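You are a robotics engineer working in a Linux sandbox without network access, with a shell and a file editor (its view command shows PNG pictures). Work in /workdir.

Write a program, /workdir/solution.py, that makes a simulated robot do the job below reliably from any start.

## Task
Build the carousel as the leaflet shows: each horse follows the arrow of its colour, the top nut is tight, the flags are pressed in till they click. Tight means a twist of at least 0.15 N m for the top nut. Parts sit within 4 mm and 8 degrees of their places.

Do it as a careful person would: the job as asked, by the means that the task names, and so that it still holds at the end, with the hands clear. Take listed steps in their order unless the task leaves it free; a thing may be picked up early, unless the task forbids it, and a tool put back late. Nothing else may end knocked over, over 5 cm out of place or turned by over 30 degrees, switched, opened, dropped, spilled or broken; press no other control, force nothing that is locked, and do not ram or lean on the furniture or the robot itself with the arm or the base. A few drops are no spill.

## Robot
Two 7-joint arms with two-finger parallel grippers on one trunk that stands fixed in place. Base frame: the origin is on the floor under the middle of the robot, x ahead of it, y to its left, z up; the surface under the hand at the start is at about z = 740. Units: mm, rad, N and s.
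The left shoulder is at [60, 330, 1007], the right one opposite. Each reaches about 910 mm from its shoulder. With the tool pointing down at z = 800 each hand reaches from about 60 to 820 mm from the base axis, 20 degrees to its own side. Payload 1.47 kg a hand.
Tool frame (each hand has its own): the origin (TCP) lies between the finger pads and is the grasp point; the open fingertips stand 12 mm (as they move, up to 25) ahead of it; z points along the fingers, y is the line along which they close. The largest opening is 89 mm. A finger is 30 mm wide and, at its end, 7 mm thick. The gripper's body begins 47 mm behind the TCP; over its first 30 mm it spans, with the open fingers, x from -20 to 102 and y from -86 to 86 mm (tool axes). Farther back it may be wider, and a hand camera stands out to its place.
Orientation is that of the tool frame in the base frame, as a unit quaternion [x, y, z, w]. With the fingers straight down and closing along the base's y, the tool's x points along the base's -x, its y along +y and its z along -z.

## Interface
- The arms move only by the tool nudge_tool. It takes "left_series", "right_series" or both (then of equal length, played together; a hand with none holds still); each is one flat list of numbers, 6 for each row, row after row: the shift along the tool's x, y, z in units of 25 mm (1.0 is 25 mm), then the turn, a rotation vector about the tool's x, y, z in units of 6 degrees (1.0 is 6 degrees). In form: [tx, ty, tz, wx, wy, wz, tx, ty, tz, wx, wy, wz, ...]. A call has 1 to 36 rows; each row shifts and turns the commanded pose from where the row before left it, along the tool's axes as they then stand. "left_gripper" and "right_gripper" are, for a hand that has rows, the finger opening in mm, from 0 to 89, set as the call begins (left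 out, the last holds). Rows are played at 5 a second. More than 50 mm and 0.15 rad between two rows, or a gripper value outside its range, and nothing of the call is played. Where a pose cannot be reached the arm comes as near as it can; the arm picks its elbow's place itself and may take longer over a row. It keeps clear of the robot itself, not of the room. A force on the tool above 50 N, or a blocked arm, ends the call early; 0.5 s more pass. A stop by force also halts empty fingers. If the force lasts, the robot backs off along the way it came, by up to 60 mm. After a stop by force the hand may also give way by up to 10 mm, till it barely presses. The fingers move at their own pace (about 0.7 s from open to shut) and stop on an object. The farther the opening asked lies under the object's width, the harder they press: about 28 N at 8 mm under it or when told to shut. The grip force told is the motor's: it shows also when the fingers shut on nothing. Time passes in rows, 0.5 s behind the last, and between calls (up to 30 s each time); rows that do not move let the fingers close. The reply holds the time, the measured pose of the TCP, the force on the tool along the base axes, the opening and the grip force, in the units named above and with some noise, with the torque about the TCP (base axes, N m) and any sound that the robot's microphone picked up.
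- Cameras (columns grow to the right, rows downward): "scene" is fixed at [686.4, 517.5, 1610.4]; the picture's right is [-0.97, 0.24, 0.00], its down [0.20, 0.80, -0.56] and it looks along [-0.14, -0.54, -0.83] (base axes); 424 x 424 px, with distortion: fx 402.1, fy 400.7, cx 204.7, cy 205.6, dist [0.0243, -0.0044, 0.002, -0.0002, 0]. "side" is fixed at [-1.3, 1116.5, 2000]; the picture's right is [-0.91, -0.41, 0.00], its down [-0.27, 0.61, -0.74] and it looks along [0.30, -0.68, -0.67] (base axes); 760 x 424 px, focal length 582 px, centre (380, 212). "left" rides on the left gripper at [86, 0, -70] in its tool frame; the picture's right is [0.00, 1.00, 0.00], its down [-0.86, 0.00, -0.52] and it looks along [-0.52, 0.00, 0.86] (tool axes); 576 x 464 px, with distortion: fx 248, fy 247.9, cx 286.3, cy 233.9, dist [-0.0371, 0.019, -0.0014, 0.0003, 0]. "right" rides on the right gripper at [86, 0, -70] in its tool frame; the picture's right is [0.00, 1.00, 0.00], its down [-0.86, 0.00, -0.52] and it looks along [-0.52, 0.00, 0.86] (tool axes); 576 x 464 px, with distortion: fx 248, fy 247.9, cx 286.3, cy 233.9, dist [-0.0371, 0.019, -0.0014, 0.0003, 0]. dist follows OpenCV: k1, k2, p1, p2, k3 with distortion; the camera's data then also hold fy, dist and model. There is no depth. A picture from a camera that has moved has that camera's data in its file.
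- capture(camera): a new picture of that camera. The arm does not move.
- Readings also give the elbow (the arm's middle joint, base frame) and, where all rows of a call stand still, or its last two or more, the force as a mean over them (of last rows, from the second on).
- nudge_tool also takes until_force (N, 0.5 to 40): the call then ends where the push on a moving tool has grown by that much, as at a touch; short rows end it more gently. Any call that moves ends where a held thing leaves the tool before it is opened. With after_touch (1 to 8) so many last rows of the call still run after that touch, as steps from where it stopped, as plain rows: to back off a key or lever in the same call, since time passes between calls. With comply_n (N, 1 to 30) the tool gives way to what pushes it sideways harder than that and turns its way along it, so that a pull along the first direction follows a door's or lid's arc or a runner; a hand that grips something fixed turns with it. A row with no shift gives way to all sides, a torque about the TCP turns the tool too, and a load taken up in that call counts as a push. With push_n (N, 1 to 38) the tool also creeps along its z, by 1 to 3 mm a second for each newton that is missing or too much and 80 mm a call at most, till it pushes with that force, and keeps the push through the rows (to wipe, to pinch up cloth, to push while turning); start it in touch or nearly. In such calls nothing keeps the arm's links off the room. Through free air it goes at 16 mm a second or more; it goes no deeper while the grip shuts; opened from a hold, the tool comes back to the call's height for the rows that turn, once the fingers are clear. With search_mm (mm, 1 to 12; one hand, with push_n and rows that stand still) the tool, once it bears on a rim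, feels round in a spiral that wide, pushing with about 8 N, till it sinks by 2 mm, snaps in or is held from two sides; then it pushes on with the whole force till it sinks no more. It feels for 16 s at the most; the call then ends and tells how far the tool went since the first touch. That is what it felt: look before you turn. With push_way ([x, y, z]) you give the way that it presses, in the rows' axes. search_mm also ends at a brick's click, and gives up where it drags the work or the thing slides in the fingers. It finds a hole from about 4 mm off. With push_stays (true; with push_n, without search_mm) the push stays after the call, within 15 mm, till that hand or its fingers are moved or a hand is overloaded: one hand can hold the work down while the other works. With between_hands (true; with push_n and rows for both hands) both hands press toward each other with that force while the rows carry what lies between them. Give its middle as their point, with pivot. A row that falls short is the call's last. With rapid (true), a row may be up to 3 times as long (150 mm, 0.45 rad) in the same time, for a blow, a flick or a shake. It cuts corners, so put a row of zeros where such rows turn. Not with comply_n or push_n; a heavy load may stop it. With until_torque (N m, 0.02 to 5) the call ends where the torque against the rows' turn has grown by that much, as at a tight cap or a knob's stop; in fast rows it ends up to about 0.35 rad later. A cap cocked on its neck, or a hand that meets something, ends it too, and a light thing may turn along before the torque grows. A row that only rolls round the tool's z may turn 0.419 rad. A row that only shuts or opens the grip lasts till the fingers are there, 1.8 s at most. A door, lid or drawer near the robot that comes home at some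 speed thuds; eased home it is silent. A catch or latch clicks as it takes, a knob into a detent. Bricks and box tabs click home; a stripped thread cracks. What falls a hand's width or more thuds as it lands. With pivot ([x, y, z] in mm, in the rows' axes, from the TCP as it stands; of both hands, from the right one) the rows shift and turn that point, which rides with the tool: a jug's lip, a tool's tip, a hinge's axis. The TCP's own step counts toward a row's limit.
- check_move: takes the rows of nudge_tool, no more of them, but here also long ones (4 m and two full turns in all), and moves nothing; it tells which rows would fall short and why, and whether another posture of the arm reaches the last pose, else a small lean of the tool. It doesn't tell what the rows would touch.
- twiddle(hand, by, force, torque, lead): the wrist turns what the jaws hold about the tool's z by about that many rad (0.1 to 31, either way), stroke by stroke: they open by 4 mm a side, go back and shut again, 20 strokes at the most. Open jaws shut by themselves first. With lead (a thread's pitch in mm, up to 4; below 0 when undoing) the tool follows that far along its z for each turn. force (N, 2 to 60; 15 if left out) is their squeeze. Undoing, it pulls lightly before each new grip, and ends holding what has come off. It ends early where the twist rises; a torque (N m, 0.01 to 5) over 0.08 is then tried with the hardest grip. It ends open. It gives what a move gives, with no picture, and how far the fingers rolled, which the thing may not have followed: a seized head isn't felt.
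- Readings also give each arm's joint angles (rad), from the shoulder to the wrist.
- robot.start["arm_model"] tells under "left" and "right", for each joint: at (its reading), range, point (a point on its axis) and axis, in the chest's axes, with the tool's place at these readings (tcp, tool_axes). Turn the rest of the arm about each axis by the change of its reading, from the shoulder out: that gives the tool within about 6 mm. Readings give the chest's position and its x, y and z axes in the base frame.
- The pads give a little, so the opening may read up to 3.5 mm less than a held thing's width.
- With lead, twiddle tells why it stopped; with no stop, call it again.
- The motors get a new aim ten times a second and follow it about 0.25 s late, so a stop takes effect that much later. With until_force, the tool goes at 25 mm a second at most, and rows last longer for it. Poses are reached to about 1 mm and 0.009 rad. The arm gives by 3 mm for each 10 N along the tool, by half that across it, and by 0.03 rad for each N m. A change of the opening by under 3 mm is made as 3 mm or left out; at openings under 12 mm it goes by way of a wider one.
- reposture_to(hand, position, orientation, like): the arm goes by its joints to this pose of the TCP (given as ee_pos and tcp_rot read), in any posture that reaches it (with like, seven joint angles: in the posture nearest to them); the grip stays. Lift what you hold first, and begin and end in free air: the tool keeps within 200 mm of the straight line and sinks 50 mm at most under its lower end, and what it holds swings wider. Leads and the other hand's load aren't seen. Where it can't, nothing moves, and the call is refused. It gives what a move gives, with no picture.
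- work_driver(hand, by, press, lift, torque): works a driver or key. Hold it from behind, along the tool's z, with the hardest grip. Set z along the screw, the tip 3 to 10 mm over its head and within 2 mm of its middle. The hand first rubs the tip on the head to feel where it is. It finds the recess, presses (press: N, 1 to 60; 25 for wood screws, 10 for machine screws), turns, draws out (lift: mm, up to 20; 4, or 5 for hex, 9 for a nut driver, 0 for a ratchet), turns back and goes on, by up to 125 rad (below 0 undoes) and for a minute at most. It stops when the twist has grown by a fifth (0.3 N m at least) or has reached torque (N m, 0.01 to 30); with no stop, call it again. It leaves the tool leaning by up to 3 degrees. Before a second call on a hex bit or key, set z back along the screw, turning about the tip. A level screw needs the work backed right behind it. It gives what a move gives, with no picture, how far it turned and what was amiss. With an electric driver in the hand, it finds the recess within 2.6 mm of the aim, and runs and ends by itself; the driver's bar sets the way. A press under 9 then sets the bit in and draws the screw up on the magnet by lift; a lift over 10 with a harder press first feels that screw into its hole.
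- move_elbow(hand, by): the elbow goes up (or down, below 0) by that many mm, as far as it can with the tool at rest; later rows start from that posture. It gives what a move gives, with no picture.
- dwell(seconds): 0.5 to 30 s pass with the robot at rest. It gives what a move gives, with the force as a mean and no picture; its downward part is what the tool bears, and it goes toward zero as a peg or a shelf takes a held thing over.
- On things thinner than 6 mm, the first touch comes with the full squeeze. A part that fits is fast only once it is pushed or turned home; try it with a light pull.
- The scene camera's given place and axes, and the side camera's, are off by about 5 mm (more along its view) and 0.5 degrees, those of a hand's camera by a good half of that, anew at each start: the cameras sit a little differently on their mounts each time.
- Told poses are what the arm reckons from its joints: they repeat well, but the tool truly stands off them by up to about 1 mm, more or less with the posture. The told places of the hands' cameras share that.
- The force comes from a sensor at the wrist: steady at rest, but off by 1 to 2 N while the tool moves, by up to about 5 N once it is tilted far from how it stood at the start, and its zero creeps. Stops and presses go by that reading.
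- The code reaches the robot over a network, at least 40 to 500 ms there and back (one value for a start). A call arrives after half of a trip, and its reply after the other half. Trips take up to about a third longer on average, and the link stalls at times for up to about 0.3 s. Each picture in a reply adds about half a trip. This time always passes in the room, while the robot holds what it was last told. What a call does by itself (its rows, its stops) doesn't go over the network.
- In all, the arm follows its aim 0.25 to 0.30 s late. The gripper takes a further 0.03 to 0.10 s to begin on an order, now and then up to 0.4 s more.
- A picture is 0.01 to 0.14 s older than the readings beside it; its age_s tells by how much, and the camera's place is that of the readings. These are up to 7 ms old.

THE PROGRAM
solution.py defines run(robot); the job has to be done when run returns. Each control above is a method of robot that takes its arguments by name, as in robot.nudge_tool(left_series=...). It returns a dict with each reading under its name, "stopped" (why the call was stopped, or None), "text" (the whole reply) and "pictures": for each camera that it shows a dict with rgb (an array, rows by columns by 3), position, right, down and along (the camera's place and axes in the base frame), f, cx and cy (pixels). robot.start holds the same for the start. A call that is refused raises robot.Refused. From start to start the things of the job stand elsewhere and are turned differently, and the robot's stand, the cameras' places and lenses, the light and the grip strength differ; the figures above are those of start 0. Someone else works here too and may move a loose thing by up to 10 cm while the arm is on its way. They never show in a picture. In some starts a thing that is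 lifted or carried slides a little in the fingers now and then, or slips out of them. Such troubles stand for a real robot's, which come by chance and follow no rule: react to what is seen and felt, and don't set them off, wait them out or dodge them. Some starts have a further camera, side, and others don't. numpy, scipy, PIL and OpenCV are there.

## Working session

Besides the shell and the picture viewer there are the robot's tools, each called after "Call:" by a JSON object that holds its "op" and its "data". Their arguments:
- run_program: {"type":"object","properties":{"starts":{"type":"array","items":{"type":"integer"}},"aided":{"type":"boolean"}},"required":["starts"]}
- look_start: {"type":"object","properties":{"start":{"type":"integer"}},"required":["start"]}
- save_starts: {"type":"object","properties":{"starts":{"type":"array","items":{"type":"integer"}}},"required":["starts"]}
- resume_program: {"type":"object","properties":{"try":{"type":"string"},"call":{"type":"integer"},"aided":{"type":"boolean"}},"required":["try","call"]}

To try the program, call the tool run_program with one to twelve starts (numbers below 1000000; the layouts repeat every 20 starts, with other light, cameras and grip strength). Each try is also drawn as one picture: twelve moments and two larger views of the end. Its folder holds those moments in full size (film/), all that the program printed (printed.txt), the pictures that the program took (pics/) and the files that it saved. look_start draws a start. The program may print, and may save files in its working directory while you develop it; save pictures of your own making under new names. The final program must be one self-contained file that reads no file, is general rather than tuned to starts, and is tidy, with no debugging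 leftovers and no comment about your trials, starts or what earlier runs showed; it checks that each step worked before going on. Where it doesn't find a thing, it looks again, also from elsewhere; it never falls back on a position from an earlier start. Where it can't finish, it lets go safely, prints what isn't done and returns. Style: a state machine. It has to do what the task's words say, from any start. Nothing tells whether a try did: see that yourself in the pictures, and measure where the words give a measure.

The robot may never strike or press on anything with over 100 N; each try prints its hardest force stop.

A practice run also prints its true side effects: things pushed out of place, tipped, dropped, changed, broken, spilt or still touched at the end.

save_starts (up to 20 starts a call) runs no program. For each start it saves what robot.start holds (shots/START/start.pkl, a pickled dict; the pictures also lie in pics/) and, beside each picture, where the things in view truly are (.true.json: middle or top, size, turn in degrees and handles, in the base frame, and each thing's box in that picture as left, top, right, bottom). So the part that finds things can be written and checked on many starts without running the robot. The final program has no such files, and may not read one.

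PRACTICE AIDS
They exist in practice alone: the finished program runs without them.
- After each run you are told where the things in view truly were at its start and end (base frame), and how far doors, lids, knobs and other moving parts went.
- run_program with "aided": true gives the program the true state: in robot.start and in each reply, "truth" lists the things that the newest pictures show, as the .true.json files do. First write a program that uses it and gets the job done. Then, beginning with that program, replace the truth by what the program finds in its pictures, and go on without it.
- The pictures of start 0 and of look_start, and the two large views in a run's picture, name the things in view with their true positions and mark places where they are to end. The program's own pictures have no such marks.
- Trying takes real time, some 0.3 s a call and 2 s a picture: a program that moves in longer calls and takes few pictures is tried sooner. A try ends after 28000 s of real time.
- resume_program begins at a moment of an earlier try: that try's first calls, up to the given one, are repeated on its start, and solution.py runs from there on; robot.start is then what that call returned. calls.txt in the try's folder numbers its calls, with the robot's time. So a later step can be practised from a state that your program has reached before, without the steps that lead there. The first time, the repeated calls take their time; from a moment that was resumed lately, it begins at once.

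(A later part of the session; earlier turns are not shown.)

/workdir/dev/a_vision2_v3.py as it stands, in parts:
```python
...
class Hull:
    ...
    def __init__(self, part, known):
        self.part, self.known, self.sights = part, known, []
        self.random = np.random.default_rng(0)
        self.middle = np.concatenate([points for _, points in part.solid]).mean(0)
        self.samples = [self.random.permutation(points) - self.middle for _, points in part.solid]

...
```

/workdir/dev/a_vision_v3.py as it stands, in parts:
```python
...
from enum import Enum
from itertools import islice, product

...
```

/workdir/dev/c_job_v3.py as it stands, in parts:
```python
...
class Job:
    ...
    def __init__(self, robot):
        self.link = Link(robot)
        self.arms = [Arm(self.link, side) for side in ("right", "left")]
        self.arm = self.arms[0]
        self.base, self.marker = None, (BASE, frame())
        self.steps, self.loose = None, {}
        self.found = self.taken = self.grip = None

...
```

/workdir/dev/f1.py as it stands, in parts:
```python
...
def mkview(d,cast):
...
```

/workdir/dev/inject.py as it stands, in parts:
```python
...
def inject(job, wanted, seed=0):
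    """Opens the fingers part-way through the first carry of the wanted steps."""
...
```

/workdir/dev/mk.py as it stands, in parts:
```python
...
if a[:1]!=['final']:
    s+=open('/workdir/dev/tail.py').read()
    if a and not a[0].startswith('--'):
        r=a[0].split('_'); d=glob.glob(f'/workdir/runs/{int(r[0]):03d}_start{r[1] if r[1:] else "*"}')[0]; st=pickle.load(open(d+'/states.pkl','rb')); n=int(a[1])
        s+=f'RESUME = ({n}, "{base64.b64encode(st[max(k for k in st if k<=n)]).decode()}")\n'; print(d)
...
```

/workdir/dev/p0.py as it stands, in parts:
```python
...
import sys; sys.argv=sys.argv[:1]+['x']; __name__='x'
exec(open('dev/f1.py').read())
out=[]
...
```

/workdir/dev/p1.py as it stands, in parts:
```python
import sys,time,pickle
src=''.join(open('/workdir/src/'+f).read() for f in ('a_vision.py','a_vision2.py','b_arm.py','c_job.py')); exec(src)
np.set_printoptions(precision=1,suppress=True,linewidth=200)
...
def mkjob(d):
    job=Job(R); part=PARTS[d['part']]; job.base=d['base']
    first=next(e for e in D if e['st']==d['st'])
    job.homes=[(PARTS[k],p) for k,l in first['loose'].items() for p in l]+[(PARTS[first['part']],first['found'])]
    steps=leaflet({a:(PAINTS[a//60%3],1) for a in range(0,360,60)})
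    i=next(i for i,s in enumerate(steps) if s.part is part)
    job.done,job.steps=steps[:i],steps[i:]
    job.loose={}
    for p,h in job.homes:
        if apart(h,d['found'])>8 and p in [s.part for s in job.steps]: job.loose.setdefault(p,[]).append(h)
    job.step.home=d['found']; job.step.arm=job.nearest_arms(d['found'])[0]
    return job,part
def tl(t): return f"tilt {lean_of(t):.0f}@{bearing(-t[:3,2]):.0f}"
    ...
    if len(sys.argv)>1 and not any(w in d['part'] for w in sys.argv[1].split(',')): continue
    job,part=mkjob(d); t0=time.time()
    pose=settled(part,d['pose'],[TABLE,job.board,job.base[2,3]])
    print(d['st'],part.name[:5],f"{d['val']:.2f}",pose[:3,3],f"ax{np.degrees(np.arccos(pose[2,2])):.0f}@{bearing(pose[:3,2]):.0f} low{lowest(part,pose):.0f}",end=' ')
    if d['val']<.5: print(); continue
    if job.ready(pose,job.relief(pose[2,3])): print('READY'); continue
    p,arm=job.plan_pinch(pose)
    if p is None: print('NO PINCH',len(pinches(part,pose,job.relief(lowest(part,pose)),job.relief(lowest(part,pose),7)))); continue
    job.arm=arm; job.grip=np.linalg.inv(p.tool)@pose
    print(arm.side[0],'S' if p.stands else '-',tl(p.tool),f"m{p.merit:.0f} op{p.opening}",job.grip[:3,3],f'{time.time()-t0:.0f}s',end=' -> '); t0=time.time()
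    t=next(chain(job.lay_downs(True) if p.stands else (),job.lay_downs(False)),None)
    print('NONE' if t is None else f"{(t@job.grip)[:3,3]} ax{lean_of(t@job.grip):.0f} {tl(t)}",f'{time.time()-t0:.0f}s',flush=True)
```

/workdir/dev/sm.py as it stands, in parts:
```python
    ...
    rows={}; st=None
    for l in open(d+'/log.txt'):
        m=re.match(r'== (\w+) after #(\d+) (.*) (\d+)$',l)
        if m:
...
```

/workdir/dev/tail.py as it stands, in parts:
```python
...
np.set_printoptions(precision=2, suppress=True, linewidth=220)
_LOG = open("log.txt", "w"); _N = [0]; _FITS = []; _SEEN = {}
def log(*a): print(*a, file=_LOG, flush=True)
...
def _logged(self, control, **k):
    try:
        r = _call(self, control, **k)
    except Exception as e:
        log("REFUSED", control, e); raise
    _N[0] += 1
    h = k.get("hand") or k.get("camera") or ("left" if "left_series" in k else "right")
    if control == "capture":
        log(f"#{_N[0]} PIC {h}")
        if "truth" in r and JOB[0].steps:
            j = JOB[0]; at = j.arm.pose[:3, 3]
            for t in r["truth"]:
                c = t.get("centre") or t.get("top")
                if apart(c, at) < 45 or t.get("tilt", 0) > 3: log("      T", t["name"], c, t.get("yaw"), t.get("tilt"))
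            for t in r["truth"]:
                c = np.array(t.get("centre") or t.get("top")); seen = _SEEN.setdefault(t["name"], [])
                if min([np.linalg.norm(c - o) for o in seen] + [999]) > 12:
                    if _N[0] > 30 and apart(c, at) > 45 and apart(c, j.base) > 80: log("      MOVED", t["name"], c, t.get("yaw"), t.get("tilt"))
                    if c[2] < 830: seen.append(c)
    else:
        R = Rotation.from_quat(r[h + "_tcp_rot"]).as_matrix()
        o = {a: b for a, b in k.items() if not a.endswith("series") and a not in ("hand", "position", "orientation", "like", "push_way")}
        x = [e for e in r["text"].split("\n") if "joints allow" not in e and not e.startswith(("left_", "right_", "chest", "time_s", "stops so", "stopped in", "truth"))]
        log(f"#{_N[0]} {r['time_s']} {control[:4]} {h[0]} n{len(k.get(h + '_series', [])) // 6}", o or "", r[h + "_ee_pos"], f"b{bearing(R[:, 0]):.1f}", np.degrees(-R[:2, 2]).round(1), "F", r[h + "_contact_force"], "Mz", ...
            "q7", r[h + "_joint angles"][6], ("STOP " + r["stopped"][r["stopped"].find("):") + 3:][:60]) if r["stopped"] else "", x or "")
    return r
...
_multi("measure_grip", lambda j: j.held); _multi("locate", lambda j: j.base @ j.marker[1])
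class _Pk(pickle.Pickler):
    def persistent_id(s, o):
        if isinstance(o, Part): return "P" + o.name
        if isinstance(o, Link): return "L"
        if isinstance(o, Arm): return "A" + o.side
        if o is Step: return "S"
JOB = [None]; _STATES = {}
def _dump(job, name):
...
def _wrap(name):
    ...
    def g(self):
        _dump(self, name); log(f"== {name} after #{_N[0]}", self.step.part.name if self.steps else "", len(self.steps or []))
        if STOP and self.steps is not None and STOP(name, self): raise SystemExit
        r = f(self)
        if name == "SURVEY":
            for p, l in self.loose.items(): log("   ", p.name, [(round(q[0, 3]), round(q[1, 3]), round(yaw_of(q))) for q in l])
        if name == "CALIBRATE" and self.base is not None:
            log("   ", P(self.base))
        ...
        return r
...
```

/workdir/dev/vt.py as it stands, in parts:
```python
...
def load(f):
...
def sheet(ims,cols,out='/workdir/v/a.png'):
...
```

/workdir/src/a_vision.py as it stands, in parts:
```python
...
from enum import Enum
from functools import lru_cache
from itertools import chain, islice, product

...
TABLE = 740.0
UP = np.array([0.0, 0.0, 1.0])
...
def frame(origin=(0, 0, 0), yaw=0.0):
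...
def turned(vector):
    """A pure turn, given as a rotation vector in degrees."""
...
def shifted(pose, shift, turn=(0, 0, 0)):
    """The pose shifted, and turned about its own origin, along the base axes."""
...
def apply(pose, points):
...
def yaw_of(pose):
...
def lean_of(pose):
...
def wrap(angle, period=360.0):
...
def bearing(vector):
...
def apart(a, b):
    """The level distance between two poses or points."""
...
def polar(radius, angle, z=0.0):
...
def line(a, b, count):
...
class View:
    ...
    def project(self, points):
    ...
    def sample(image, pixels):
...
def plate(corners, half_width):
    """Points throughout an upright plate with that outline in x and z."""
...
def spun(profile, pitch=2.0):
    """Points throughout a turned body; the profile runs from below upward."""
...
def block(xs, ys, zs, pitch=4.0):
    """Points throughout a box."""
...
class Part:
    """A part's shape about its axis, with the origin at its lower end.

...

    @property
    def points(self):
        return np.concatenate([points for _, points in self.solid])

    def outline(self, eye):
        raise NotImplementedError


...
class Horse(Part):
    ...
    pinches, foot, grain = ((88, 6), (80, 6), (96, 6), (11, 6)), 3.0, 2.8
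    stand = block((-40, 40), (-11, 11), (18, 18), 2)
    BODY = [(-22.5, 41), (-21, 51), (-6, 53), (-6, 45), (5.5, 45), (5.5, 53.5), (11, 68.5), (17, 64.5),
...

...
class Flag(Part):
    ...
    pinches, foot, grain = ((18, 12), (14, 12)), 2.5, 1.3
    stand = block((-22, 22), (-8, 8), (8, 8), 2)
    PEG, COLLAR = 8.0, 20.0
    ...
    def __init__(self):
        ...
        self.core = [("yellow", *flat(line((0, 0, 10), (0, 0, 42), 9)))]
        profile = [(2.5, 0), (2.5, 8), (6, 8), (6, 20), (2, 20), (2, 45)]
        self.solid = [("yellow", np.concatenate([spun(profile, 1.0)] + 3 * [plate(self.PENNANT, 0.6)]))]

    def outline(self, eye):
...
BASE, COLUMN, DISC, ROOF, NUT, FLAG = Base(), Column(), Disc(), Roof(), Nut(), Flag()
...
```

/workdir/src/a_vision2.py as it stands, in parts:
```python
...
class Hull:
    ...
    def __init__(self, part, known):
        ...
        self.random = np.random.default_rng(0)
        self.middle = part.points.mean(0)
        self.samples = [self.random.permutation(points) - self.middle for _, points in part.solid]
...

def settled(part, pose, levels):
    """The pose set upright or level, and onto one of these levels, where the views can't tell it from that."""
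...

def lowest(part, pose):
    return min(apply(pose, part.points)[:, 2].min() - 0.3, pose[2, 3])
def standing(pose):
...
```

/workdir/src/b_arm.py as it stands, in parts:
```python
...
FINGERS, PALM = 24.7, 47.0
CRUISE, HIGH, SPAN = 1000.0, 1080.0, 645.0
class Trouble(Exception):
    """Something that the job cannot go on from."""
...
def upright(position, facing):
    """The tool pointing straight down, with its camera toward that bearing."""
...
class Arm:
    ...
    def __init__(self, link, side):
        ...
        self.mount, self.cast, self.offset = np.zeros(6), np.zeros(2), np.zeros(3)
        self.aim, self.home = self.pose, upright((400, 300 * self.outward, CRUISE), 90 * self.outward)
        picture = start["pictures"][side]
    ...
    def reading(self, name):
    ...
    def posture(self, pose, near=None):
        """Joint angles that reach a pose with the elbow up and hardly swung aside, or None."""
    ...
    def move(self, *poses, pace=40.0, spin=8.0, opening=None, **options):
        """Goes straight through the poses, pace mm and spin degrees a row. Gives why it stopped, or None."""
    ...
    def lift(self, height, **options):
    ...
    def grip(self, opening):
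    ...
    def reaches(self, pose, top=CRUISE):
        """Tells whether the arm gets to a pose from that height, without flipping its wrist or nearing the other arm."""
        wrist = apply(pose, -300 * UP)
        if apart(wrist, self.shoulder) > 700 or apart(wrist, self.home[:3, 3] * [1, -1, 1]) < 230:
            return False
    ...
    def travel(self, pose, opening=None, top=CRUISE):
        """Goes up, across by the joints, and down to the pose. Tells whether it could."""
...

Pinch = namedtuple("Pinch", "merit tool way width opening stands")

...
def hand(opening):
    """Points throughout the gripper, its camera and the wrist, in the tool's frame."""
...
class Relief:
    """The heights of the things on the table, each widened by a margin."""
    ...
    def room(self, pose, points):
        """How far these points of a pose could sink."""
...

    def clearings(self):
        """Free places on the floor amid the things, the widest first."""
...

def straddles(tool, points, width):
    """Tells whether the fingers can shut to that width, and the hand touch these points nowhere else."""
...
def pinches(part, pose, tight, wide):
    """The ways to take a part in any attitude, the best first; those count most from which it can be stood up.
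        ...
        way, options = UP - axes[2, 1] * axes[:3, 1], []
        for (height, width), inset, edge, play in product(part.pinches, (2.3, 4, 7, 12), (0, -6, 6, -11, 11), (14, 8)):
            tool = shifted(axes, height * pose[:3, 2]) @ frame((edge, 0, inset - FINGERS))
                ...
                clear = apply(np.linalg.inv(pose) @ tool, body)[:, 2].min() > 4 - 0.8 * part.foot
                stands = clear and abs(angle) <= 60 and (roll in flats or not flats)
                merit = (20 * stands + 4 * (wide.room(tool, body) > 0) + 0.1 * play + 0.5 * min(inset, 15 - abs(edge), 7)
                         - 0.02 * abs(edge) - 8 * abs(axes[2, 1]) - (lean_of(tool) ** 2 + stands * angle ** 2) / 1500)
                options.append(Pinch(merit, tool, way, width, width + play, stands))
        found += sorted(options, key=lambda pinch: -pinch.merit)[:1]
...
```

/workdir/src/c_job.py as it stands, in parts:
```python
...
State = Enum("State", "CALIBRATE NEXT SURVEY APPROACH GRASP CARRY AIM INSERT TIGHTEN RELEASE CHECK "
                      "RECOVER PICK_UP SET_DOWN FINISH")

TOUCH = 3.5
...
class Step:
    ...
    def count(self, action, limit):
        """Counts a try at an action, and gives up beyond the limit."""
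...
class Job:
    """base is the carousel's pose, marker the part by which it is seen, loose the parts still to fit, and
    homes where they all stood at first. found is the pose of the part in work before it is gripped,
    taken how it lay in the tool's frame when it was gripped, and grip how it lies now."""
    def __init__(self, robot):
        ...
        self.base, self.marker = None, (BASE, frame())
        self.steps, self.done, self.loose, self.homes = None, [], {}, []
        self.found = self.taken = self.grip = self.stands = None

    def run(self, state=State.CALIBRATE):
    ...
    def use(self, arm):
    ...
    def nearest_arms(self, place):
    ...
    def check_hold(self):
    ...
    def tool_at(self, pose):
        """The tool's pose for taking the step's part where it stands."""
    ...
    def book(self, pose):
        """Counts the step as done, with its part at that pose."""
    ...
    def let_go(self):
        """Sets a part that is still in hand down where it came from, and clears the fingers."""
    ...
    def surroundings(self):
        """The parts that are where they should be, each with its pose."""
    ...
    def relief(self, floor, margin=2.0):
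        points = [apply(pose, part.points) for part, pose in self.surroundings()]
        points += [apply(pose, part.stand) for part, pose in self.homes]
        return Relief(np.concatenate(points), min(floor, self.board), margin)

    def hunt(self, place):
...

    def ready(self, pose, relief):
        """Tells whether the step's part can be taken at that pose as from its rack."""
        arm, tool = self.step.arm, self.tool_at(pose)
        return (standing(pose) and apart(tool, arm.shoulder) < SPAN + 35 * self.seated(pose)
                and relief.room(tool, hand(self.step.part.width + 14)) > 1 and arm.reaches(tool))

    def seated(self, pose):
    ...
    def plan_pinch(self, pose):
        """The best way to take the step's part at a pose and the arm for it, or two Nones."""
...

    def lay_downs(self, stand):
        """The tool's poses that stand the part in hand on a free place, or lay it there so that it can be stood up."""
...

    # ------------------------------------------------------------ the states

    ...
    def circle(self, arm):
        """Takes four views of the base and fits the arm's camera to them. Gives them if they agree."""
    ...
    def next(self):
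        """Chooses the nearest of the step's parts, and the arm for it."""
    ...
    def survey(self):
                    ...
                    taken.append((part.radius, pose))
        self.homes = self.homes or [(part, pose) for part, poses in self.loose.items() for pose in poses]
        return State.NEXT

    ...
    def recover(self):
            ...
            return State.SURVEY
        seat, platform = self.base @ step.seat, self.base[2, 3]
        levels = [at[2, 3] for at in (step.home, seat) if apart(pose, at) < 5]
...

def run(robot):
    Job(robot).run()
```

```bash
cd /workdir && cat > dev/ed.py <<'E'
def sub(f,a,b):
    s=open(f).read(); assert s.count(a)==1,(f,a,s.count(a)); open(f,'w').write(s.replace(a,b))
def between(f,a,b,new):
    s=open(f).read(); assert s.count(a)==1,(f,a,s.count(a)); i=s.index(a); j=s.index(b,i+1) if b else len(s); open(f,'w').write(s[:i]+new+s[j:])
A,A2,B,C=('/workdir/src/'+f for f in ('a_vision.py','a_vision2.py','b_arm.py','c_job.py'))
E
python3 - <<'E'
exec(open('/workdir/dev/ed.py').read())
sub(A,'''    @property
    def points(self):
        return np.concatenate([points for _, points in self.solid])

''','''    @cached_property
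    def points(self):
        return np.concatenate([points for _, points in self.solid])

''')
sub(A,"from functools import lru_cache","from functools import cached_property, lru_cache")
sub(A,'''        profile = [(2.5, 0), (2.5, 8), (6, 8), (6, 20), (2, 20), (2, 45)]
        self.solid = [("yellow", np.concatenate([spun(profile, 1.0)] + 3 * [plate(self.PENNANT, 0.6)]))]
''','''        self.points = spun([(2.5, 0), (2.5, 8), (6, 8), (6, 20), (2, 20), (2, 45)], 1.0)
        self.solid = [("yellow", np.concatenate([self.points] + 3 * [plate(self.PENNANT, 0.6)]))]
''')
sub(A2,"self.middle = part.points.mean(0)","self.middle = np.concatenate([points for _, points in part.solid]).mean(0)")
between(A2,"def settled(part, pose, levels):","def lowest",'''def trued(part, pose):
    """The pose set upright or level, where the views cannot tell it from that."""
    middle, axis = apply(pose, part.points.mean(0)), pose[:3, 2]
    for rest in (UP, polar(1, bearing(axis))):
        if axis @ rest > np.cos(np.arctan2(5, max(part.height / 2, part.radius))):
            return frame(middle) @ turned(np.degrees(np.cross(axis, rest))) @ frame(-middle) @ pose
    return pose


''')
between(B,"    def clearings(self):","def straddles",'''    @cached_property
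    def openness(self):
        """For each cell amid the things: how far it lies from them and, with some grace, from their bounds."""
        taken = (self.heights > self.floor + 2).astype(np.uint8)
        amid = cv2.fillConvexPoly(np.zeros_like(taken), cv2.convexHull(cv2.findNonZero(taken)), 1)
        inside, free = (cv2.distanceTransform(mask, cv2.DIST_L2, 5) * self.CELL for mask in (amid, 1 - taken))
        return np.minimum(free, 3 * inside)

    def clearings(self):
        """Free places on the floor, the widest first."""
        free = self.openness.copy()
        while free.max() > 30:
            row, column = np.unravel_index(np.argmax(free), free.shape)
            yield np.array([row * self.CELL, (column - self.SIZE / 2) * self.CELL, self.floor])
            cv2.circle(free, (int(column), int(row)), int(40 / self.CELL), 0, -1)

    def freedom(self, points):
        """Rates how much in the open these points are; those inside a thing count against it."""
        cells = self.cells(points)
        return float(np.mean(self.openness[cells] - 300 * (points[:, 2] < self.heights[cells] - 3)))


''')
sub(B,"(0, -6, 6, -11, 11), (14, 8)):","(0, -6, 6, -11, 11), (14, 7)):")
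sub(C,'"RECOVER PICK_UP SET_DOWN FINISH")','"RECOVER PICK_UP SET_DOWN DRAG FINISH")')
sub(C,"self.found = self.taken = self.grip = self.stands = None","self.found = self.taken = self.grip = None")
sub(C,'''    def ready(self, pose, relief):
        """Tells whether the step's part can be taken at that pose as from its rack."""
        arm, tool = self.step.arm, self.tool_at(pose)
        return (standing(pose) and apart(tool, arm.shoulder) < SPAN + 35 * self.seated(pose)
                and relief.room(tool, hand(self.step.part.width + 14)) > 1 and arm.reaches(tool))
''','''    def settled(self, pose):
        """The pose of the step's part, set onto what bears it where the views cannot tell it from that."""
        step, pose = self.step, trued(self.step.part, pose)
        bottom, seat = lowest(step.part, pose), self.base @ step.seat
        rises = [(at - pose)[2, 3] for at in (step.home, seat) if standing(pose) and apart(pose, at) < 5]
        rises = rises or [-self.relief(self.board).room(pose, step.part.points), self.board - bottom, TABLE - bottom]
        rise = min(rises, key=abs)
        return shifted(pose, rise * UP) if abs(rise) < 4.5 else pose

    def ready(self, pose):
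        """Tells whether the step's part can be taken at that pose as from its rack."""
        arm, tool = self.step.arm, self.tool_at(pose)
        return (standing(pose) and apart(tool, arm.shoulder) < SPAN + 35 * self.seated(pose)
                and self.relief(pose[2, 3]).room(tool, hand(self.step.part.width + 14)) > 1 and arm.reaches(tool))
''')
between(C,"    def lay_downs(self, stand):","    # ------------------------------------------------------------ the states",'''    def lay_downs(self):
        """The tool's poses that stand the part in hand on a free place, then those that lay it ready for that."""
        part, arm, relief = self.step.part, self.arm, self.relief(self.board, 7)
        angle = np.degrees(np.arctan2(self.grip[0, 2], -self.grip[2, 2]))
        tilts = [tilt for tilt in (angle, angle - np.copysign(90, angle)) if abs(tilt) < 62]
        places = [self.step.home[:3, 3]] * (part in (DISC, ROOF)) + list(islice(relief.clearings(), 8))
        turns = sorted(range(-165, 181, 30), key=lambda turn: abs(abs(turn) - 80))
        for tilt, place, turn in product(tilts, places, turns):
            tool = upright((0, 0, 0), bearing(place - arm.shoulder) + turn * arm.outward) @ turned((0, tilt, 0))
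            pose = tool @ self.grip
            shift = place - np.r_[apply(pose, part.height / 2 * UP)[:2], lowest(part, pose)]
            tool, pose = shifted(tool, shift), shifted(pose, shift)
            roomy = relief.room(tool, hand(part.width + 14)) > -0.8 * part.foot and relief.room(pose, part.points) > -2
            if roomy and arm.reaches(tool, HIGH):
                if self.ready(pose) if standing(pose) else getattr(self.plan_pinch(pose)[0], "stands", False):
                    yield tool

    def drags(self):
        """The tool's poses on top of the part, each with a shift that draws it into the open and an arm for it."""
        part, relief = self.step.part, self.relief(lowest(self.step.part, self.found))
        points = apply(self.found, part.points)
        middle = points.mean(0)
        top = middle + np.max((points - middle)[np.hypot(*(points - middle).T[:2]) < 8, 2]) * UP
        shifts = sorted(polar(55, np.arange(0, 360, 15)),
                        key=lambda shift: -sum(relief.freedom(points + share * shift) for share in (0.3, 0.65, 1)))
        for shift, tilt, facing in product(shifts[:6], (0, 25, 45), range(0, 360, 30)):
            tool = upright(top, facing) @ turned((0, -tilt, 0)) @ frame((13 * bool(tilt), 0, -FINGERS))
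            if all(relief.room(shifted(tool, share * shift), hand(0)) > 0 for share in (0, 0.3, 0.65, 1)):
                yield from ((tool, shift, arm) for arm in self.nearest_arms(top) if arm.reaches(tool))

''')
between(C,"        seat, platform = self.base @ step.seat, self.base[2, 3]","def run(robot):",'''        self.found, seat = self.settled(pose), self.base @ step.seat
        if self.seated(self.found):
            true = part not in (NUT, FLAG) and abs(wrap(yaw_of(pose) - yaw_of(seat), part.period)) < 5
            if step.felt or true or part is COLUMN:
                return self.book(seat)
        return State.APPROACH if self.ready(self.found) else State.PICK_UP

    def pick_up(self):
        """Takes a part that has fallen over, or stands where it cannot be taken as from its rack."""
        step = self.step
        pinch, arm = self.plan_pinch(self.found)
        if pinch is None or len(step.missed) > 1:
            return State.DRAG
        self.use(arm)
        step.missed.append(pinch.tool)
        back = [shifted(pinch.tool, length * pinch.way + height * UP) for length, height in ((12, 0), (30, 0), (30, 80))]
        if not arm.travel(back[2], opening=pinch.opening):
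            return State.PICK_UP
        floor = min(lowest(step.part, self.found), self.board)
        grazing = apply(pinch.tool, hand(pinch.opening))[:, 2].min() < floor + 3
        if not arm.move(back[1], back[0], pace=8, until_force=TOUCH):
            if arm.move(shifted(pinch.tool, -12 * grazing * pinch.way), pace=2, until_force=2.5):
                arm.lift(0.8)
        if (arm.pose - pinch.tool)[2, 3] < 12 and abs(arm.grip(0) - pinch.width) < min(3.5, pinch.width - 2):
            self.grip, step.felt, step.missed = np.linalg.inv(pinch.tool) @ self.found, False, []
            arm.move(*back[1:], pace=8)
            return State.SET_DOWN
        arm.grip(pinch.opening)
        arm.move(*back[1:], pace=15)
        return State.RECOVER

    def set_down(self):
        """Stands the part on a free place. From a pinch that does not allow it, lays it there instead."""
        arm = self.arm
        self.check_hold()
        if not any(arm.travel(shifted(tool, 110 * UP), top=HIGH) for tool in self.lay_downs()):
            raise Trouble(f"there is no room to set the {self.step.part.name} down")
        if not arm.lift(-98, pace=8, until_force=TOUCH):
            arm.lift(-22, pace=2, until_force=2.5)
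        arm.grip(min(89, arm.reading("opening") + 15))
        arm.move(arm.aim @ frame(-45 * UP), pace=10)
        arm.lift(90)
        return State.RECOVER

    def drag(self):
        """Draws a part that the fingers cannot straddle into the open, under their shut tips."""
        self.step.missed = []
        for tool, shift, arm in self.drags():
            self.use(arm)
            if arm.travel(shifted(tool, 110 * UP), opening=0):
                break
        else:
            raise Trouble(f"the {self.step.part.name} lies where the fingers do not get at it")
        if arm.lift(-95, pace=8, until_force=TOUCH) or arm.lift(-35, pace=2, until_force=2.5):
            arm.move(shifted(arm.aim, shift), pace=3, push_n=3, push_way=(-UP @ tool[:3, :3]).tolist(), until_force=12)
        arm.aim = arm.pose
        arm.lift(110, pace=15)
        return State.RECOVER


''')
sub(A,"from itertools import chain, islice, product","from itertools import islice, product")
s=open('/workdir/dev/p1.py').read()
s=s.replace("settled(part,d['pose'],[TABLE,job.board,job.base[2,3]])","job.settled(d['pose']); job.found=pose").replace("job.ready(pose,job.relief(pose[2,3]))","job.ready(pose)").replace("next(chain(job.lay_downs(True) if p.stands else (),job.lay_downs(False)),None)","next(job.lay_downs(),None)")
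s=s.replace("if p is None: print('NO PINCH',len(pinches(part,pose,job.relief(lowest(part,pose)),job.relief(lowest(part,pose),7)))); continue","if p is None:\n        g=next(job.drags(),None); print('DRAG',g and (g[0][:3,3],tl(g[0]),g[1],g[2].side)); continue").replace("np.arccos(pose[2,2])","np.arccos(min(1,pose[2,2]))")
s=s.replace("    job,part=mkjob(d); t0","    if len(sys.argv)>2 and f\"{d['st']}{d['part'][:2]}\" not in sys.argv[2].split(','): continue\n    job,part=mkjob(d); t0")
open('/workdir/dev/p1.py','w').write(s)
E
timeout 500 python3 dev/p1.py o,l 0fl,1pi,1fl,1to,2fl,3te,4wh,4te,4fl,4co,5wh,5fl
```

```text
0 flag 0.71 [664.  133.3 773.6] ax128@-21 low745 DRAG (array([687.5, 148.1, 789.5]), 'tilt 25@60', array([ -0., -55.,   0.]), 'left')
1 pink  0.85 [549.7 155.4 757.5] ax90@-35 low750 DRAG None
1 flag 0.76 [ 658.1 -110.8  755.5] ax90@109 low750 r - tilt 15@-71 m7 op26 [28.4  0.  16. ] 2s -> [ 510.1 -143.6  755.8] ax90 tilt 15@95 3s
1 top n 0.86 [ 564.2 -106.5  761.3] ax90@-12 low750 DRAG (array([ 576. , -108.9,  796.9]), 'tilt 0@-180', array([-38.9, -38.9,   0. ]), 'right')
2 flag 0.70 [648.1 110.5 740.7] ax35@-134 low740 DRAG None
3 teal  0.81 [634.9  46.3 772.8] ax90@-103 low764 DRAG None
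4 white 0.67 [542.7 155.3 750.9] ax22@22 low750 l - tilt 20@64 m4 op20 [-35.8  -0.  113.4] 17s -> [474.  -56.  749.9] ax0 tilt 15@62 2s
4 teal  0.59 [530.7 190.2 786.6] ax110@104 low750 DRAG (array([519.4, 234.8, 817.8]), 'tilt 0@-180', array([ -0., -55.,   0.]), 'left')
4 flag 0.66 [569.8 -52.1 755.6] ax90@-127 low750 DRAG None
4 colum 0.70 [ 610.8 -130.3  765.2] ax90@-110 low750 DRAG (array([ 596.2, -171.8,  804.8]), 'tilt 0@-180', array([-27.5,  47.6,   0. ]), 'right')
5 white 0.73 [565.9 225.1 766.2] ax0@101 low766 READY
5 flag 0.67 [729.7  43.9 754.1] ax90@-172 low748 DRAG None
```

```bash
cd /workdir && cat > dev/p2.py <<'E'
__name__='x'; exec(open('dev/p1.py').read())
ims=[]
for d in D:
    if f"{d['st']}{d['part'][:2]}" not in sys.argv[1].split(','): continue
    job,part=mkjob(d); pose=job.found=job.settled(d['pose']); rel=job.relief(lowest(part,pose))
    points=apply(pose,part.points); middle=points.mean(0)
    im=cv2.applyColorMap(np.clip((rel.heights-745)*1.6,0,255).astype(np.uint8),cv2.COLORMAP_TURBO); im[rel.cells(points)]=255
    r,c=rel.cells(middle[None]); r,c=int(r[0]),int(c[0])
    im=cv2.resize(im[r-60:r+60,c-60:c+60],None,fx=3,fy=3,interpolation=0)
    shifts = sorted(polar(55, np.arange(0, 360, 15)),key=lambda shift: -sum(rel.freedom(points + share * shift) for share in (0.3, 0.65, 1)))
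    for s in shifts[:6]: cv2.line(im,(180,180),(int(180+s[1]*1.5),int(180+s[0]*1.5)),(0,255,255))
    ims.append(im[::-1,::-1])
cv2.imwrite('v/a.png',np.hstack(ims))
E
python3 dev/p2.py 1pi,2fl,3te,4fl
```

```text
(no output)
```

View /workdir/v/a.png

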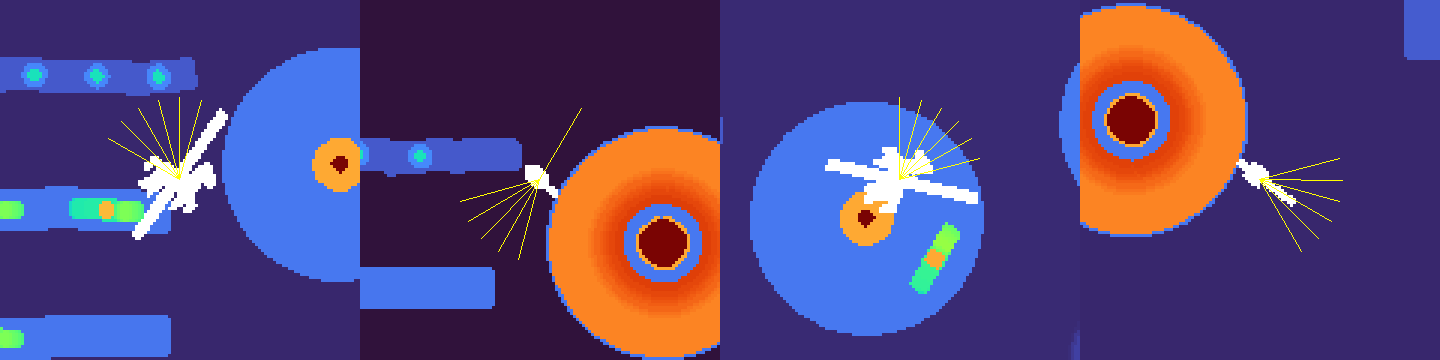

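```bash
cd /workdir && cat > dev/p3.py <<'E'
import sys; __name__='x'
exec(open('dev/f1.py').read())
D=pickle.load(open('runs/020_start1/drops.pkl','rb')); d=D[2]; ims=[]
for i,z in ((0,768),(2,768),(2,758)):
    v=mkview(d['views'][i],d['cast'])
    X,Y=np.meshgrid(np.arange(700,430,-.5),np.arange(400,60,-.5),indexing='ij')
    im=np.clip(v.sample(v.rgb,v.project(np.stack([X,Y,X*0+z],-1)))*1.3,0,255).astype(np.uint8)[...,::-1].copy()
    for y in range(100,400,50): cv2.line(im,((400-y)*2,0),((400-y)*2,540),(255,0,0),1); cv2.putText(im,str(y),((400-y)*2,12),0,.45,(0,0,0))
    for x in range(450,700,50): cv2.line(im,(0,(700-x)*2),(20,(700-x)*2),(255,0,0),1); cv2.putText(im,str(x),(22,(700-x)*2),0,.45,(0,0,0))
    ims.append(im)
sheet([ims[0],ims[2]],2)
E
python3 dev/p3.py
```

```text
(no output)
```

View /workdir/v/a.png

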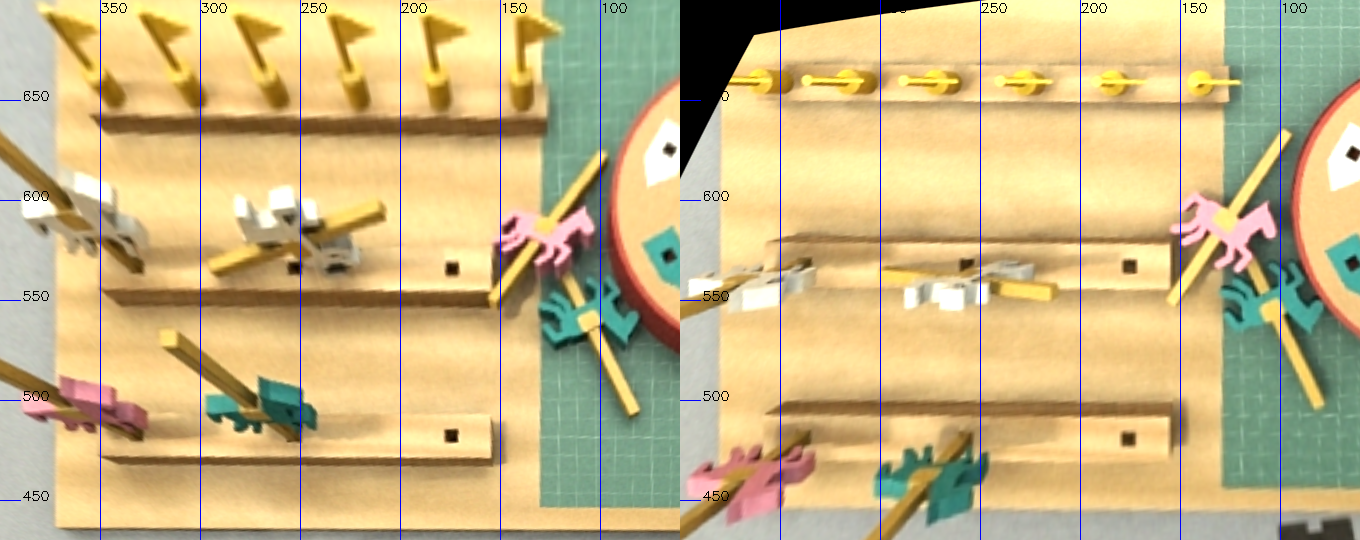

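```bash
cd /workdir && python3 - <<'E'
exec(open('/workdir/dev/ed.py').read())
sub(A,"stand = block((-40, 40), (-11, 11), (18, 18), 2)","stand = block((-20, 20), (-11, 11), (18, 18), 2)")
sub(A,"stand = block((-22, 22), (-8, 8), (8, 8), 2)","stand = block((-14, 14), (-8, 8), (7, 7), 2)")
sub(B,"upright((400, 300 * self.outward, CRUISE), 90 * self.outward)","upright((370, 400 * self.outward, CRUISE), 90 * self.outward)")
sub(B,"[1, -1, 1]) < 230:","[1, -1, 1]) < 190:")
sub(B,"def straddles(",'''def stands(homes):
    """Points on the dowels and racks of these parts; a rack runs on to the next part in line."""
    points = []
    for (part, home), (other, place) in product(homes, repeat=2):
        x, y, _ = np.abs(apply(np.linalg.inv(home), place[:3, 3]))
        if home is place or (part.slender and type(other) is type(part) and 3 * y < x < 100):
            points += [apply(home, part.stand) + share * (place - home)[:3, 3] for share in (0, 1 / 3, 2 / 3)]
    return np.concatenate(points)


def straddles(''')
sub(B,'"merit tool way width opening stands"','"merit tool way width opening erects"')
sub(B,'''                stands = clear and abs(angle) <= 60 and (roll in flats or not flats)
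                merit = (20 * stands +''','''                erects = clear and abs(angle) <= 60 and (roll in flats or not flats)
                merit = (20 * erects +''')
sub(B,"+ stands * angle ** 2)","+ erects * angle ** 2)"); sub(B,"width + play, stands))","width + play, erects))")
sub(C,'[0], "stands", False)','[0], "erects", False)')
sub(C,'''        points = [apply(pose, part.points) for part, pose in self.surroundings()]
        points += [apply(pose, part.stand) for part, pose in self.homes]
        return Relief(np.concatenate(points), min(floor, self.board), margin)
''','''        points = [apply(pose, part.points) for part, pose in self.surroundings()]
        return Relief(np.concatenate(points + [self.stands]), min(floor, self.board), margin)
''')
sub(C,'''        self.homes = self.homes or [(part, pose) for part, poses in self.loose.items() for pose in poses]
''','''        if self.stands is None and any(self.loose.values()):
            self.stands = stands([(part, pose) for part, poses in self.loose.items() for pose in poses])
''')
sub(C,"self.steps, self.done, self.loose, self.homes = None, [], {}, []","self.steps, self.done, self.loose, self.stands = None, [], {}, None")
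sub(C,"    homes where they all stood at first. found","    stands the racks that they came on. found")
between(C,"    def drags(self):","    # ------------------------------------------------------------ the states",'''    def drags(self):
        """The tool's poses on top of the part, each with a shift that draws it into the open and an arm for it."""
        part, relief = self.step.part, self.relief(lowest(self.step.part, self.found))
        points, shares = apply(self.found, part.points), (0.3, 0.65, 1)
        shifts = sorted(polar(55, np.arange(0, 360, 15)),
                        key=lambda shift: -sum(relief.freedom(points + share * shift) for share in shares))
        for along, length, shift in product((0.45, 0.8, 0.15), (1, 0.5), shifts[:6]):
            near = points[np.hypot(*(points - apply(self.found, along * part.height * UP)).T[:2]) < 15]
            top = near[near[:, 2] > near[:, 2].max() - 1].mean(0)
            for tilt, facing in product((0, -25, 25, -45), range(0, 360, 30)):
                tool = upright(top, facing) @ turned((0, tilt, 0)) @ frame((-13 * np.sign(tilt), 0, -FINGERS))
                if all(relief.room(shifted(tool, share * length * shift), hand(0)) > 0 for share in (0, *shares)):
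                    yield from ((tool, length * shift, arm) for arm in self.nearest_arms(top) if arm.reaches(tool))

''')
s=open('/workdir/dev/p1.py').read()
s=s.replace("job.homes=","homes=").replace("in job.homes","in homes").replace("    steps=leaflet","    job.stands=stands(homes)\n    steps=leaflet").replace("p.stands","p.erects")
open('/workdir/dev/p1.py','w').write(s)
E
timeout 500 python3 dev/p1.py o,l 0fl,1pi,1to,2fl,3te,4te,4fl,4co,5fl
```

```text
0 flag 0.71 [664.  133.3 773.6] ax128@-21 low745 DRAG (array([676.6, 151.9, 790.9]), 'tilt 25@60', array([-14.2, -53.1,   0. ]), 'left')
1 pink  0.85 [549.7 155.4 757.5] ax90@-35 low750 DRAG (array([581. , 120.3, 787.6]), 'tilt 0@-180', array([-55.,   0.,   0.]), 'left')
1 top n 0.86 [ 564.2 -106.5  761.3] ax90@-12 low750 DRAG (array([ 572. , -108. ,  796.7]), 'tilt 0@-180', array([-38.9, -38.9,   0. ]), 'right')
2 flag 0.70 [648.1 110.5 740.7] ax35@-134 low740 DRAG (array([642. , 111.8, 794.2]), 'tilt 25@60', array([-38.9,  38.9,   0. ]), 'left')
3 teal  0.81 [634.9  46.3 772.8] ax90@-103 low764 DRAG (array([635.6,  -1.2, 803.7]), 'tilt 0@-180', array([ 47.6, -27.5,   0. ]), 'right')
4 teal  0.59 [530.7 190.2 786.6] ax110@104 low750 DRAG (array([520.7, 228.2, 817.3]), 'tilt 0@-180', array([14.2, 53.1,  0. ]), 'left')
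4 flag 0.66 [569.8 -52.1 755.6] ax90@-127 low750 DRAG None
4 colum 0.70 [ 610.8 -130.3  765.2] ax90@-110 low750 DRAG (array([ 597.1, -167.3,  804.6]), 'tilt 0@-180', array([-27.5,  47.6,   0. ]), 'right')
5 flag 0.67 [729.7  43.9 754.1] ax90@-172 low748 DRAG None
```

```bash
cd /workdir && python3 - <<'E'
exec(open('/workdir/dev/ed.py').read())
sub(C,".T[:2]) < 15]",".T[:2]) < 6]")
E
cat > dev/p2.py <<'E'
__name__='x'; exec(open('dev/p1.py').read())
job=Job(R); arm=job.arms[1]
for pos in ((715,42,780),(560,-60,780),(560,250,780)):
  for arm in job.arms:
    print(pos,arm.side)
    for tilt in (25,45,60):
        row=''
        for lean in range(0,360,30):
            ok=0
            for t,f in ((-tilt,lean+180),(tilt,lean)):
                tool=upright(pos,f)@turned((0,t,0)); assert abs(wrap(bearing(-tool[:3,2])-lean))<1
                row+='R' if arm.reaches(tool,HIGH) else 'c' if arm.reaches(tool) else 'p' if arm.posture(tool) is not None else '.'
            row+=' '
        print(tilt,row)
E
time python3 dev/p2.py;  timeout 500 python3 dev/p1.py o,l 4fl,5fl
```

```text
(715, 42, 780) right
4 flag 0.66 [569.8 -52.1 755.6] ax90@-127 low750 DRAG None
5 flag 0.67 [729.7  43.9 754.1] ax90@-172 low748 DRAG NoneTraceback (most recent call last):
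  File "/workdir/dev/p2.py", line 11, in <module>
    tool=upright(pos,f)@turned((0,t,0)); assert abs(wrap(bearing(-tool[:3,2])-lean))<1
                                                ^^^^^^^^^^^^^^^^^^^^^^^^^^^^^^^^^^^^^^
AssertionError

real	0m0.843s
user	0m0.956s
sys	0m0.084s
```

```bash
cd /workdir && python3 - <<'E'
exec(open('/workdir/dev/ed.py').read())
sub(C,"product((0, -25, 25, -45), range","product((0, 25, -25, 45), range"); sub(C,"frame((-13 * np.sign(tilt)","frame((13 * np.sign(tilt)")
E
sed -i 's/((-tilt,lean+180),(tilt,lean))/((tilt,lean+180),(-tilt,lean))/' dev/p2.py; time python3 dev/p2.py;  timeout 500 python3 dev/p1.py o,l 4fl,5fl
```

```text
(715, 42, 780) right
25 .. .. .. .. .. RR RR RR RR RR .. .. 
45 .. .. .. .. .. RR RR .. RR RR .. .. 
60 .. .. .. .. .. RR RR .. RR RR .. .. 
(715, 42, 780) left
25 .. .. .. RR RR RR RR RR pp .. .. .. 
45 .. .. .. RR RR .. .. RR pp .. .. .. 
60 .. .. .. RR RR pp RR RR .. .. .. .. 
(560, -60, 780) right
25 cc pp cc RR RR RR .p .. .. RR RR RR 
45 .. .. .. cc RR RR cc .. cc RR RR pp 
60 .. .. .. pp RR RR cc p. RR RR RR .. 
(560, -60, 780) left
25 pp cc RR RR .p .. RR RR RR pp .. .. 
45 .. pp RR RR .. .. RR RR pp .. .. .. 
60 .. .. RR RR cc pp RR RR pp .. .. .. 
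(560, 250, 780) right
25 .. .. .. .. .. .. pp RR RR RR .. .. 
45 .. .. .. .. .. .. pp .. .. RR .. .. 
60 .. .. .. .. .. .. pp .. .. RR .. .. 
(560, 250, 780) left
25 RR RR RR RR RR .. .. RR RR RR RR RR 
45 pp cc RR RR RR pp .. cc RR RR RR pp 
60 .. pp RR RR RR cc pp RR RR RR RR .. 
4 flag 0.66 [569.8 -52.1 755.6] ax90@-127 low750 DRAG (array([549.1, -80. , 784.7]), 'tilt 25@-150', array([-27.5, -47.6,   0. ]), 'left')
5 flag 0.67 [729.7  43.9 754.1] ax90@-172 low748 DRAG (array([719.6,  50.9, 785.9]), 'tilt 45@90', array([-27.5,  47.6,   0. ]), 'left')
real	4m21.952s
user	4m21.982s
sys	0m0.116s
```

```bash
cd /workdir && python3 - <<'E'
exec(open('/workdir/dev/ed.py').read())
T='/workdir/dev/tail.py'
sub(T,'''            for t in r["truth"]:
                c = t.get("centre") or t.get("top")
                if apart(c, at) < 45 or t.get("tilt", 0) > 3: log("      T", t["name"], c, t.get("yaw"), t.get("tilt"))
''','''            _TRUTH.extend(r["truth"])
            for t in r["truth"]:
                c = t.get("centre") or t.get("top")
                if apart(c, at) < 45 and _STATE[0] != "RECOVER": log("      T", t["name"], c, t.get("yaw"), t.get("tilt"))
''')
sub(T,"_FITS = []; _SEEN = {}","_FITS = []; _SEEN = {}; _TRUTH = []; _STATE = [None]; _HUNTS = []; _VIEWS = []")
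sub(T,"        _dump(self, name); log(","        _STATE[0] = name; _dump(self, name); log(")
sub(T,'''class _Pk(''','''def _ax(p): return f"{p[:3,3].round()} ax{np.degrees(np.arccos(min(1, p[2,2]))):.0f}@{bearing(p[:3,2]):.0f} y{yaw_of(p):.0f}"
def _tl(t): return f"{t[:3,3].round()} tilt{lean_of(t):.0f}@{bearing(-t[:3,2]):.0f} cam{yaw_of(t):.0f}"
def _after(cls, fn, say):
    f = getattr(cls, fn)
    def g(self, *a, **k):
        t = time.process_time(); r = f(self, *a, **k); s = say(self, r, *a)
        if s: log("  >", fn, s, f"{time.process_time() - t:.0f}s")
        return r
    setattr(cls, fn, g)
def _hulled(h, r, *a):
    name = {"column": "striped column", "roof": "striped roof", "flag": "flag peg"}.get(h.part.name, h.part.name)
    c = apply(r[1], (7 * (h.part is FLAG), 0, h.part.height / 2))
    tr = [t for t in _TRUTH[-150:][::-1] if t["name"] == name and all(k is not h.part or apart(t["centre"], p) > 10 or t.get("tilt", 0) > 5 for k, p in h.known)]
    t = tr[0] if tr else None
    _HUNTS.append(dict(n=_N[0], part=h.part.name, known=[(k.name, p) for k, p in h.known], views=_VIEWS[-len(h.sights):], share=r[0], pose=r[1], truth=t, board=JOB[0].board)); pickle.dump(_HUNTS, open("hunts.pkl", "wb"))
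    return f"{r[0]:.2f} {_ax(r[1])}" + (f" TRUE {t['centre']} tilt {t.get('tilt', 0)} err {(c - t['centre']).round()}" if t else "")
_after(Hull, "add", lambda h, r, v, place: _VIEWS.append((_N[0], v.camera, JOB[0].arm.cast, place)))
_after(Hull, "find", _hulled); _after(Hull, "refine", _hulled)
_after(Job, "settled", lambda j, r, p: _ax(r))
_after(Job, "plan_pinch", lambda j, r, p: _STATE[0] == "PICK_UP" and (f"{r[1].side} {_tl(r[0].tool)} m{r[0].merit:.0f} op{r[0].opening} erects {r[0].erects} grip {(np.linalg.inv(r[0].tool) @ p)[:3,3].round()}" if r[0] else "NONE"))
_after(Arm, "travel", lambda a, r, p: _STATE[0] in ("SET_DOWN", "DRAG", "PICK_UP") and f"{r} {_tl(p)}")
class _Pk(''')
E
cat > dev/x5.py <<'E'
def skipping(job):
    """On Trouble: let go, drop the step and go on."""
    for name in ("pick_up", "set_down", "drag", "recover", "survey", "grasp", "carry", "insert"):
        def g(self, f=getattr(Job, name)):
            try: return f(self)
            except Trouble as t:
                log("  > TROUBLE", t); print("TROUBLE", t); self.let_go(); self.grip = None; self.steps.pop(0); return State.NEXT
        setattr(Job, name, g)
E
cat dev/inject.py dev/x5.py > dev/x6.py; cat >> dev/x6.py <<'E'
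def PATCH(job):
    inject(job, lambda j: True); skipping(job)
E
cat > dev/rl.py <<'E'
"""rl.py RUN [from to]: the recoveries"""
import sys,re,glob
r=sys.argv[1].split('_'); a,b=(int(sys.argv[2]),int(sys.argv[3])) if sys.argv[2:] else (0,99999)
for d in sorted(glob.glob(f'/workdir/runs/{int(r[0]):03d}_start{r[1] if r[1:] else "*"}')):
    print('#####',d.split('/')[-1]); n=0; on=False
    for l in open(d+'/log.txt'):
        m=re.match(r'== (\w+) after #(\d+) (.*) (\d+)$',l)
        if m:
            n=int(m.group(2)); st=m.group(1)
            if st=='NEXT': 
                if on and a<=n<=b: print(' DONE')
                on=False
            elif st=='RECOVER' and not on:
                on=True
                if a<=n<=b: print(f'\n* {m.group(3)}',end='')
            if on and a<=n<=b: print(('\n  ' if st in('RECOVER','PICK_UP','SET_DOWN','DRAG') else ' ')+f'{st[:4]}#{n}',end='')
        elif l.startswith('  >') and a<=n<=b and (' find ' not in l or float(l.split()[2])<0.55 or '-f' in sys.argv):
            print(' |',re.sub(r'\.(?=[ \]])','',re.sub(r' +',' ',l[3:].strip())).replace('.0,',',').replace('.0]',']').replace('[ ','['),end='')
        elif 'REFUSED' in l and a<=n<=b: print(' |',l.strip()[:120],end='')
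    print()
E
python3 dev/mk.py --extra dev/x6.py --stop "job.step.part is DISC"
```

```text
1932 lines
```

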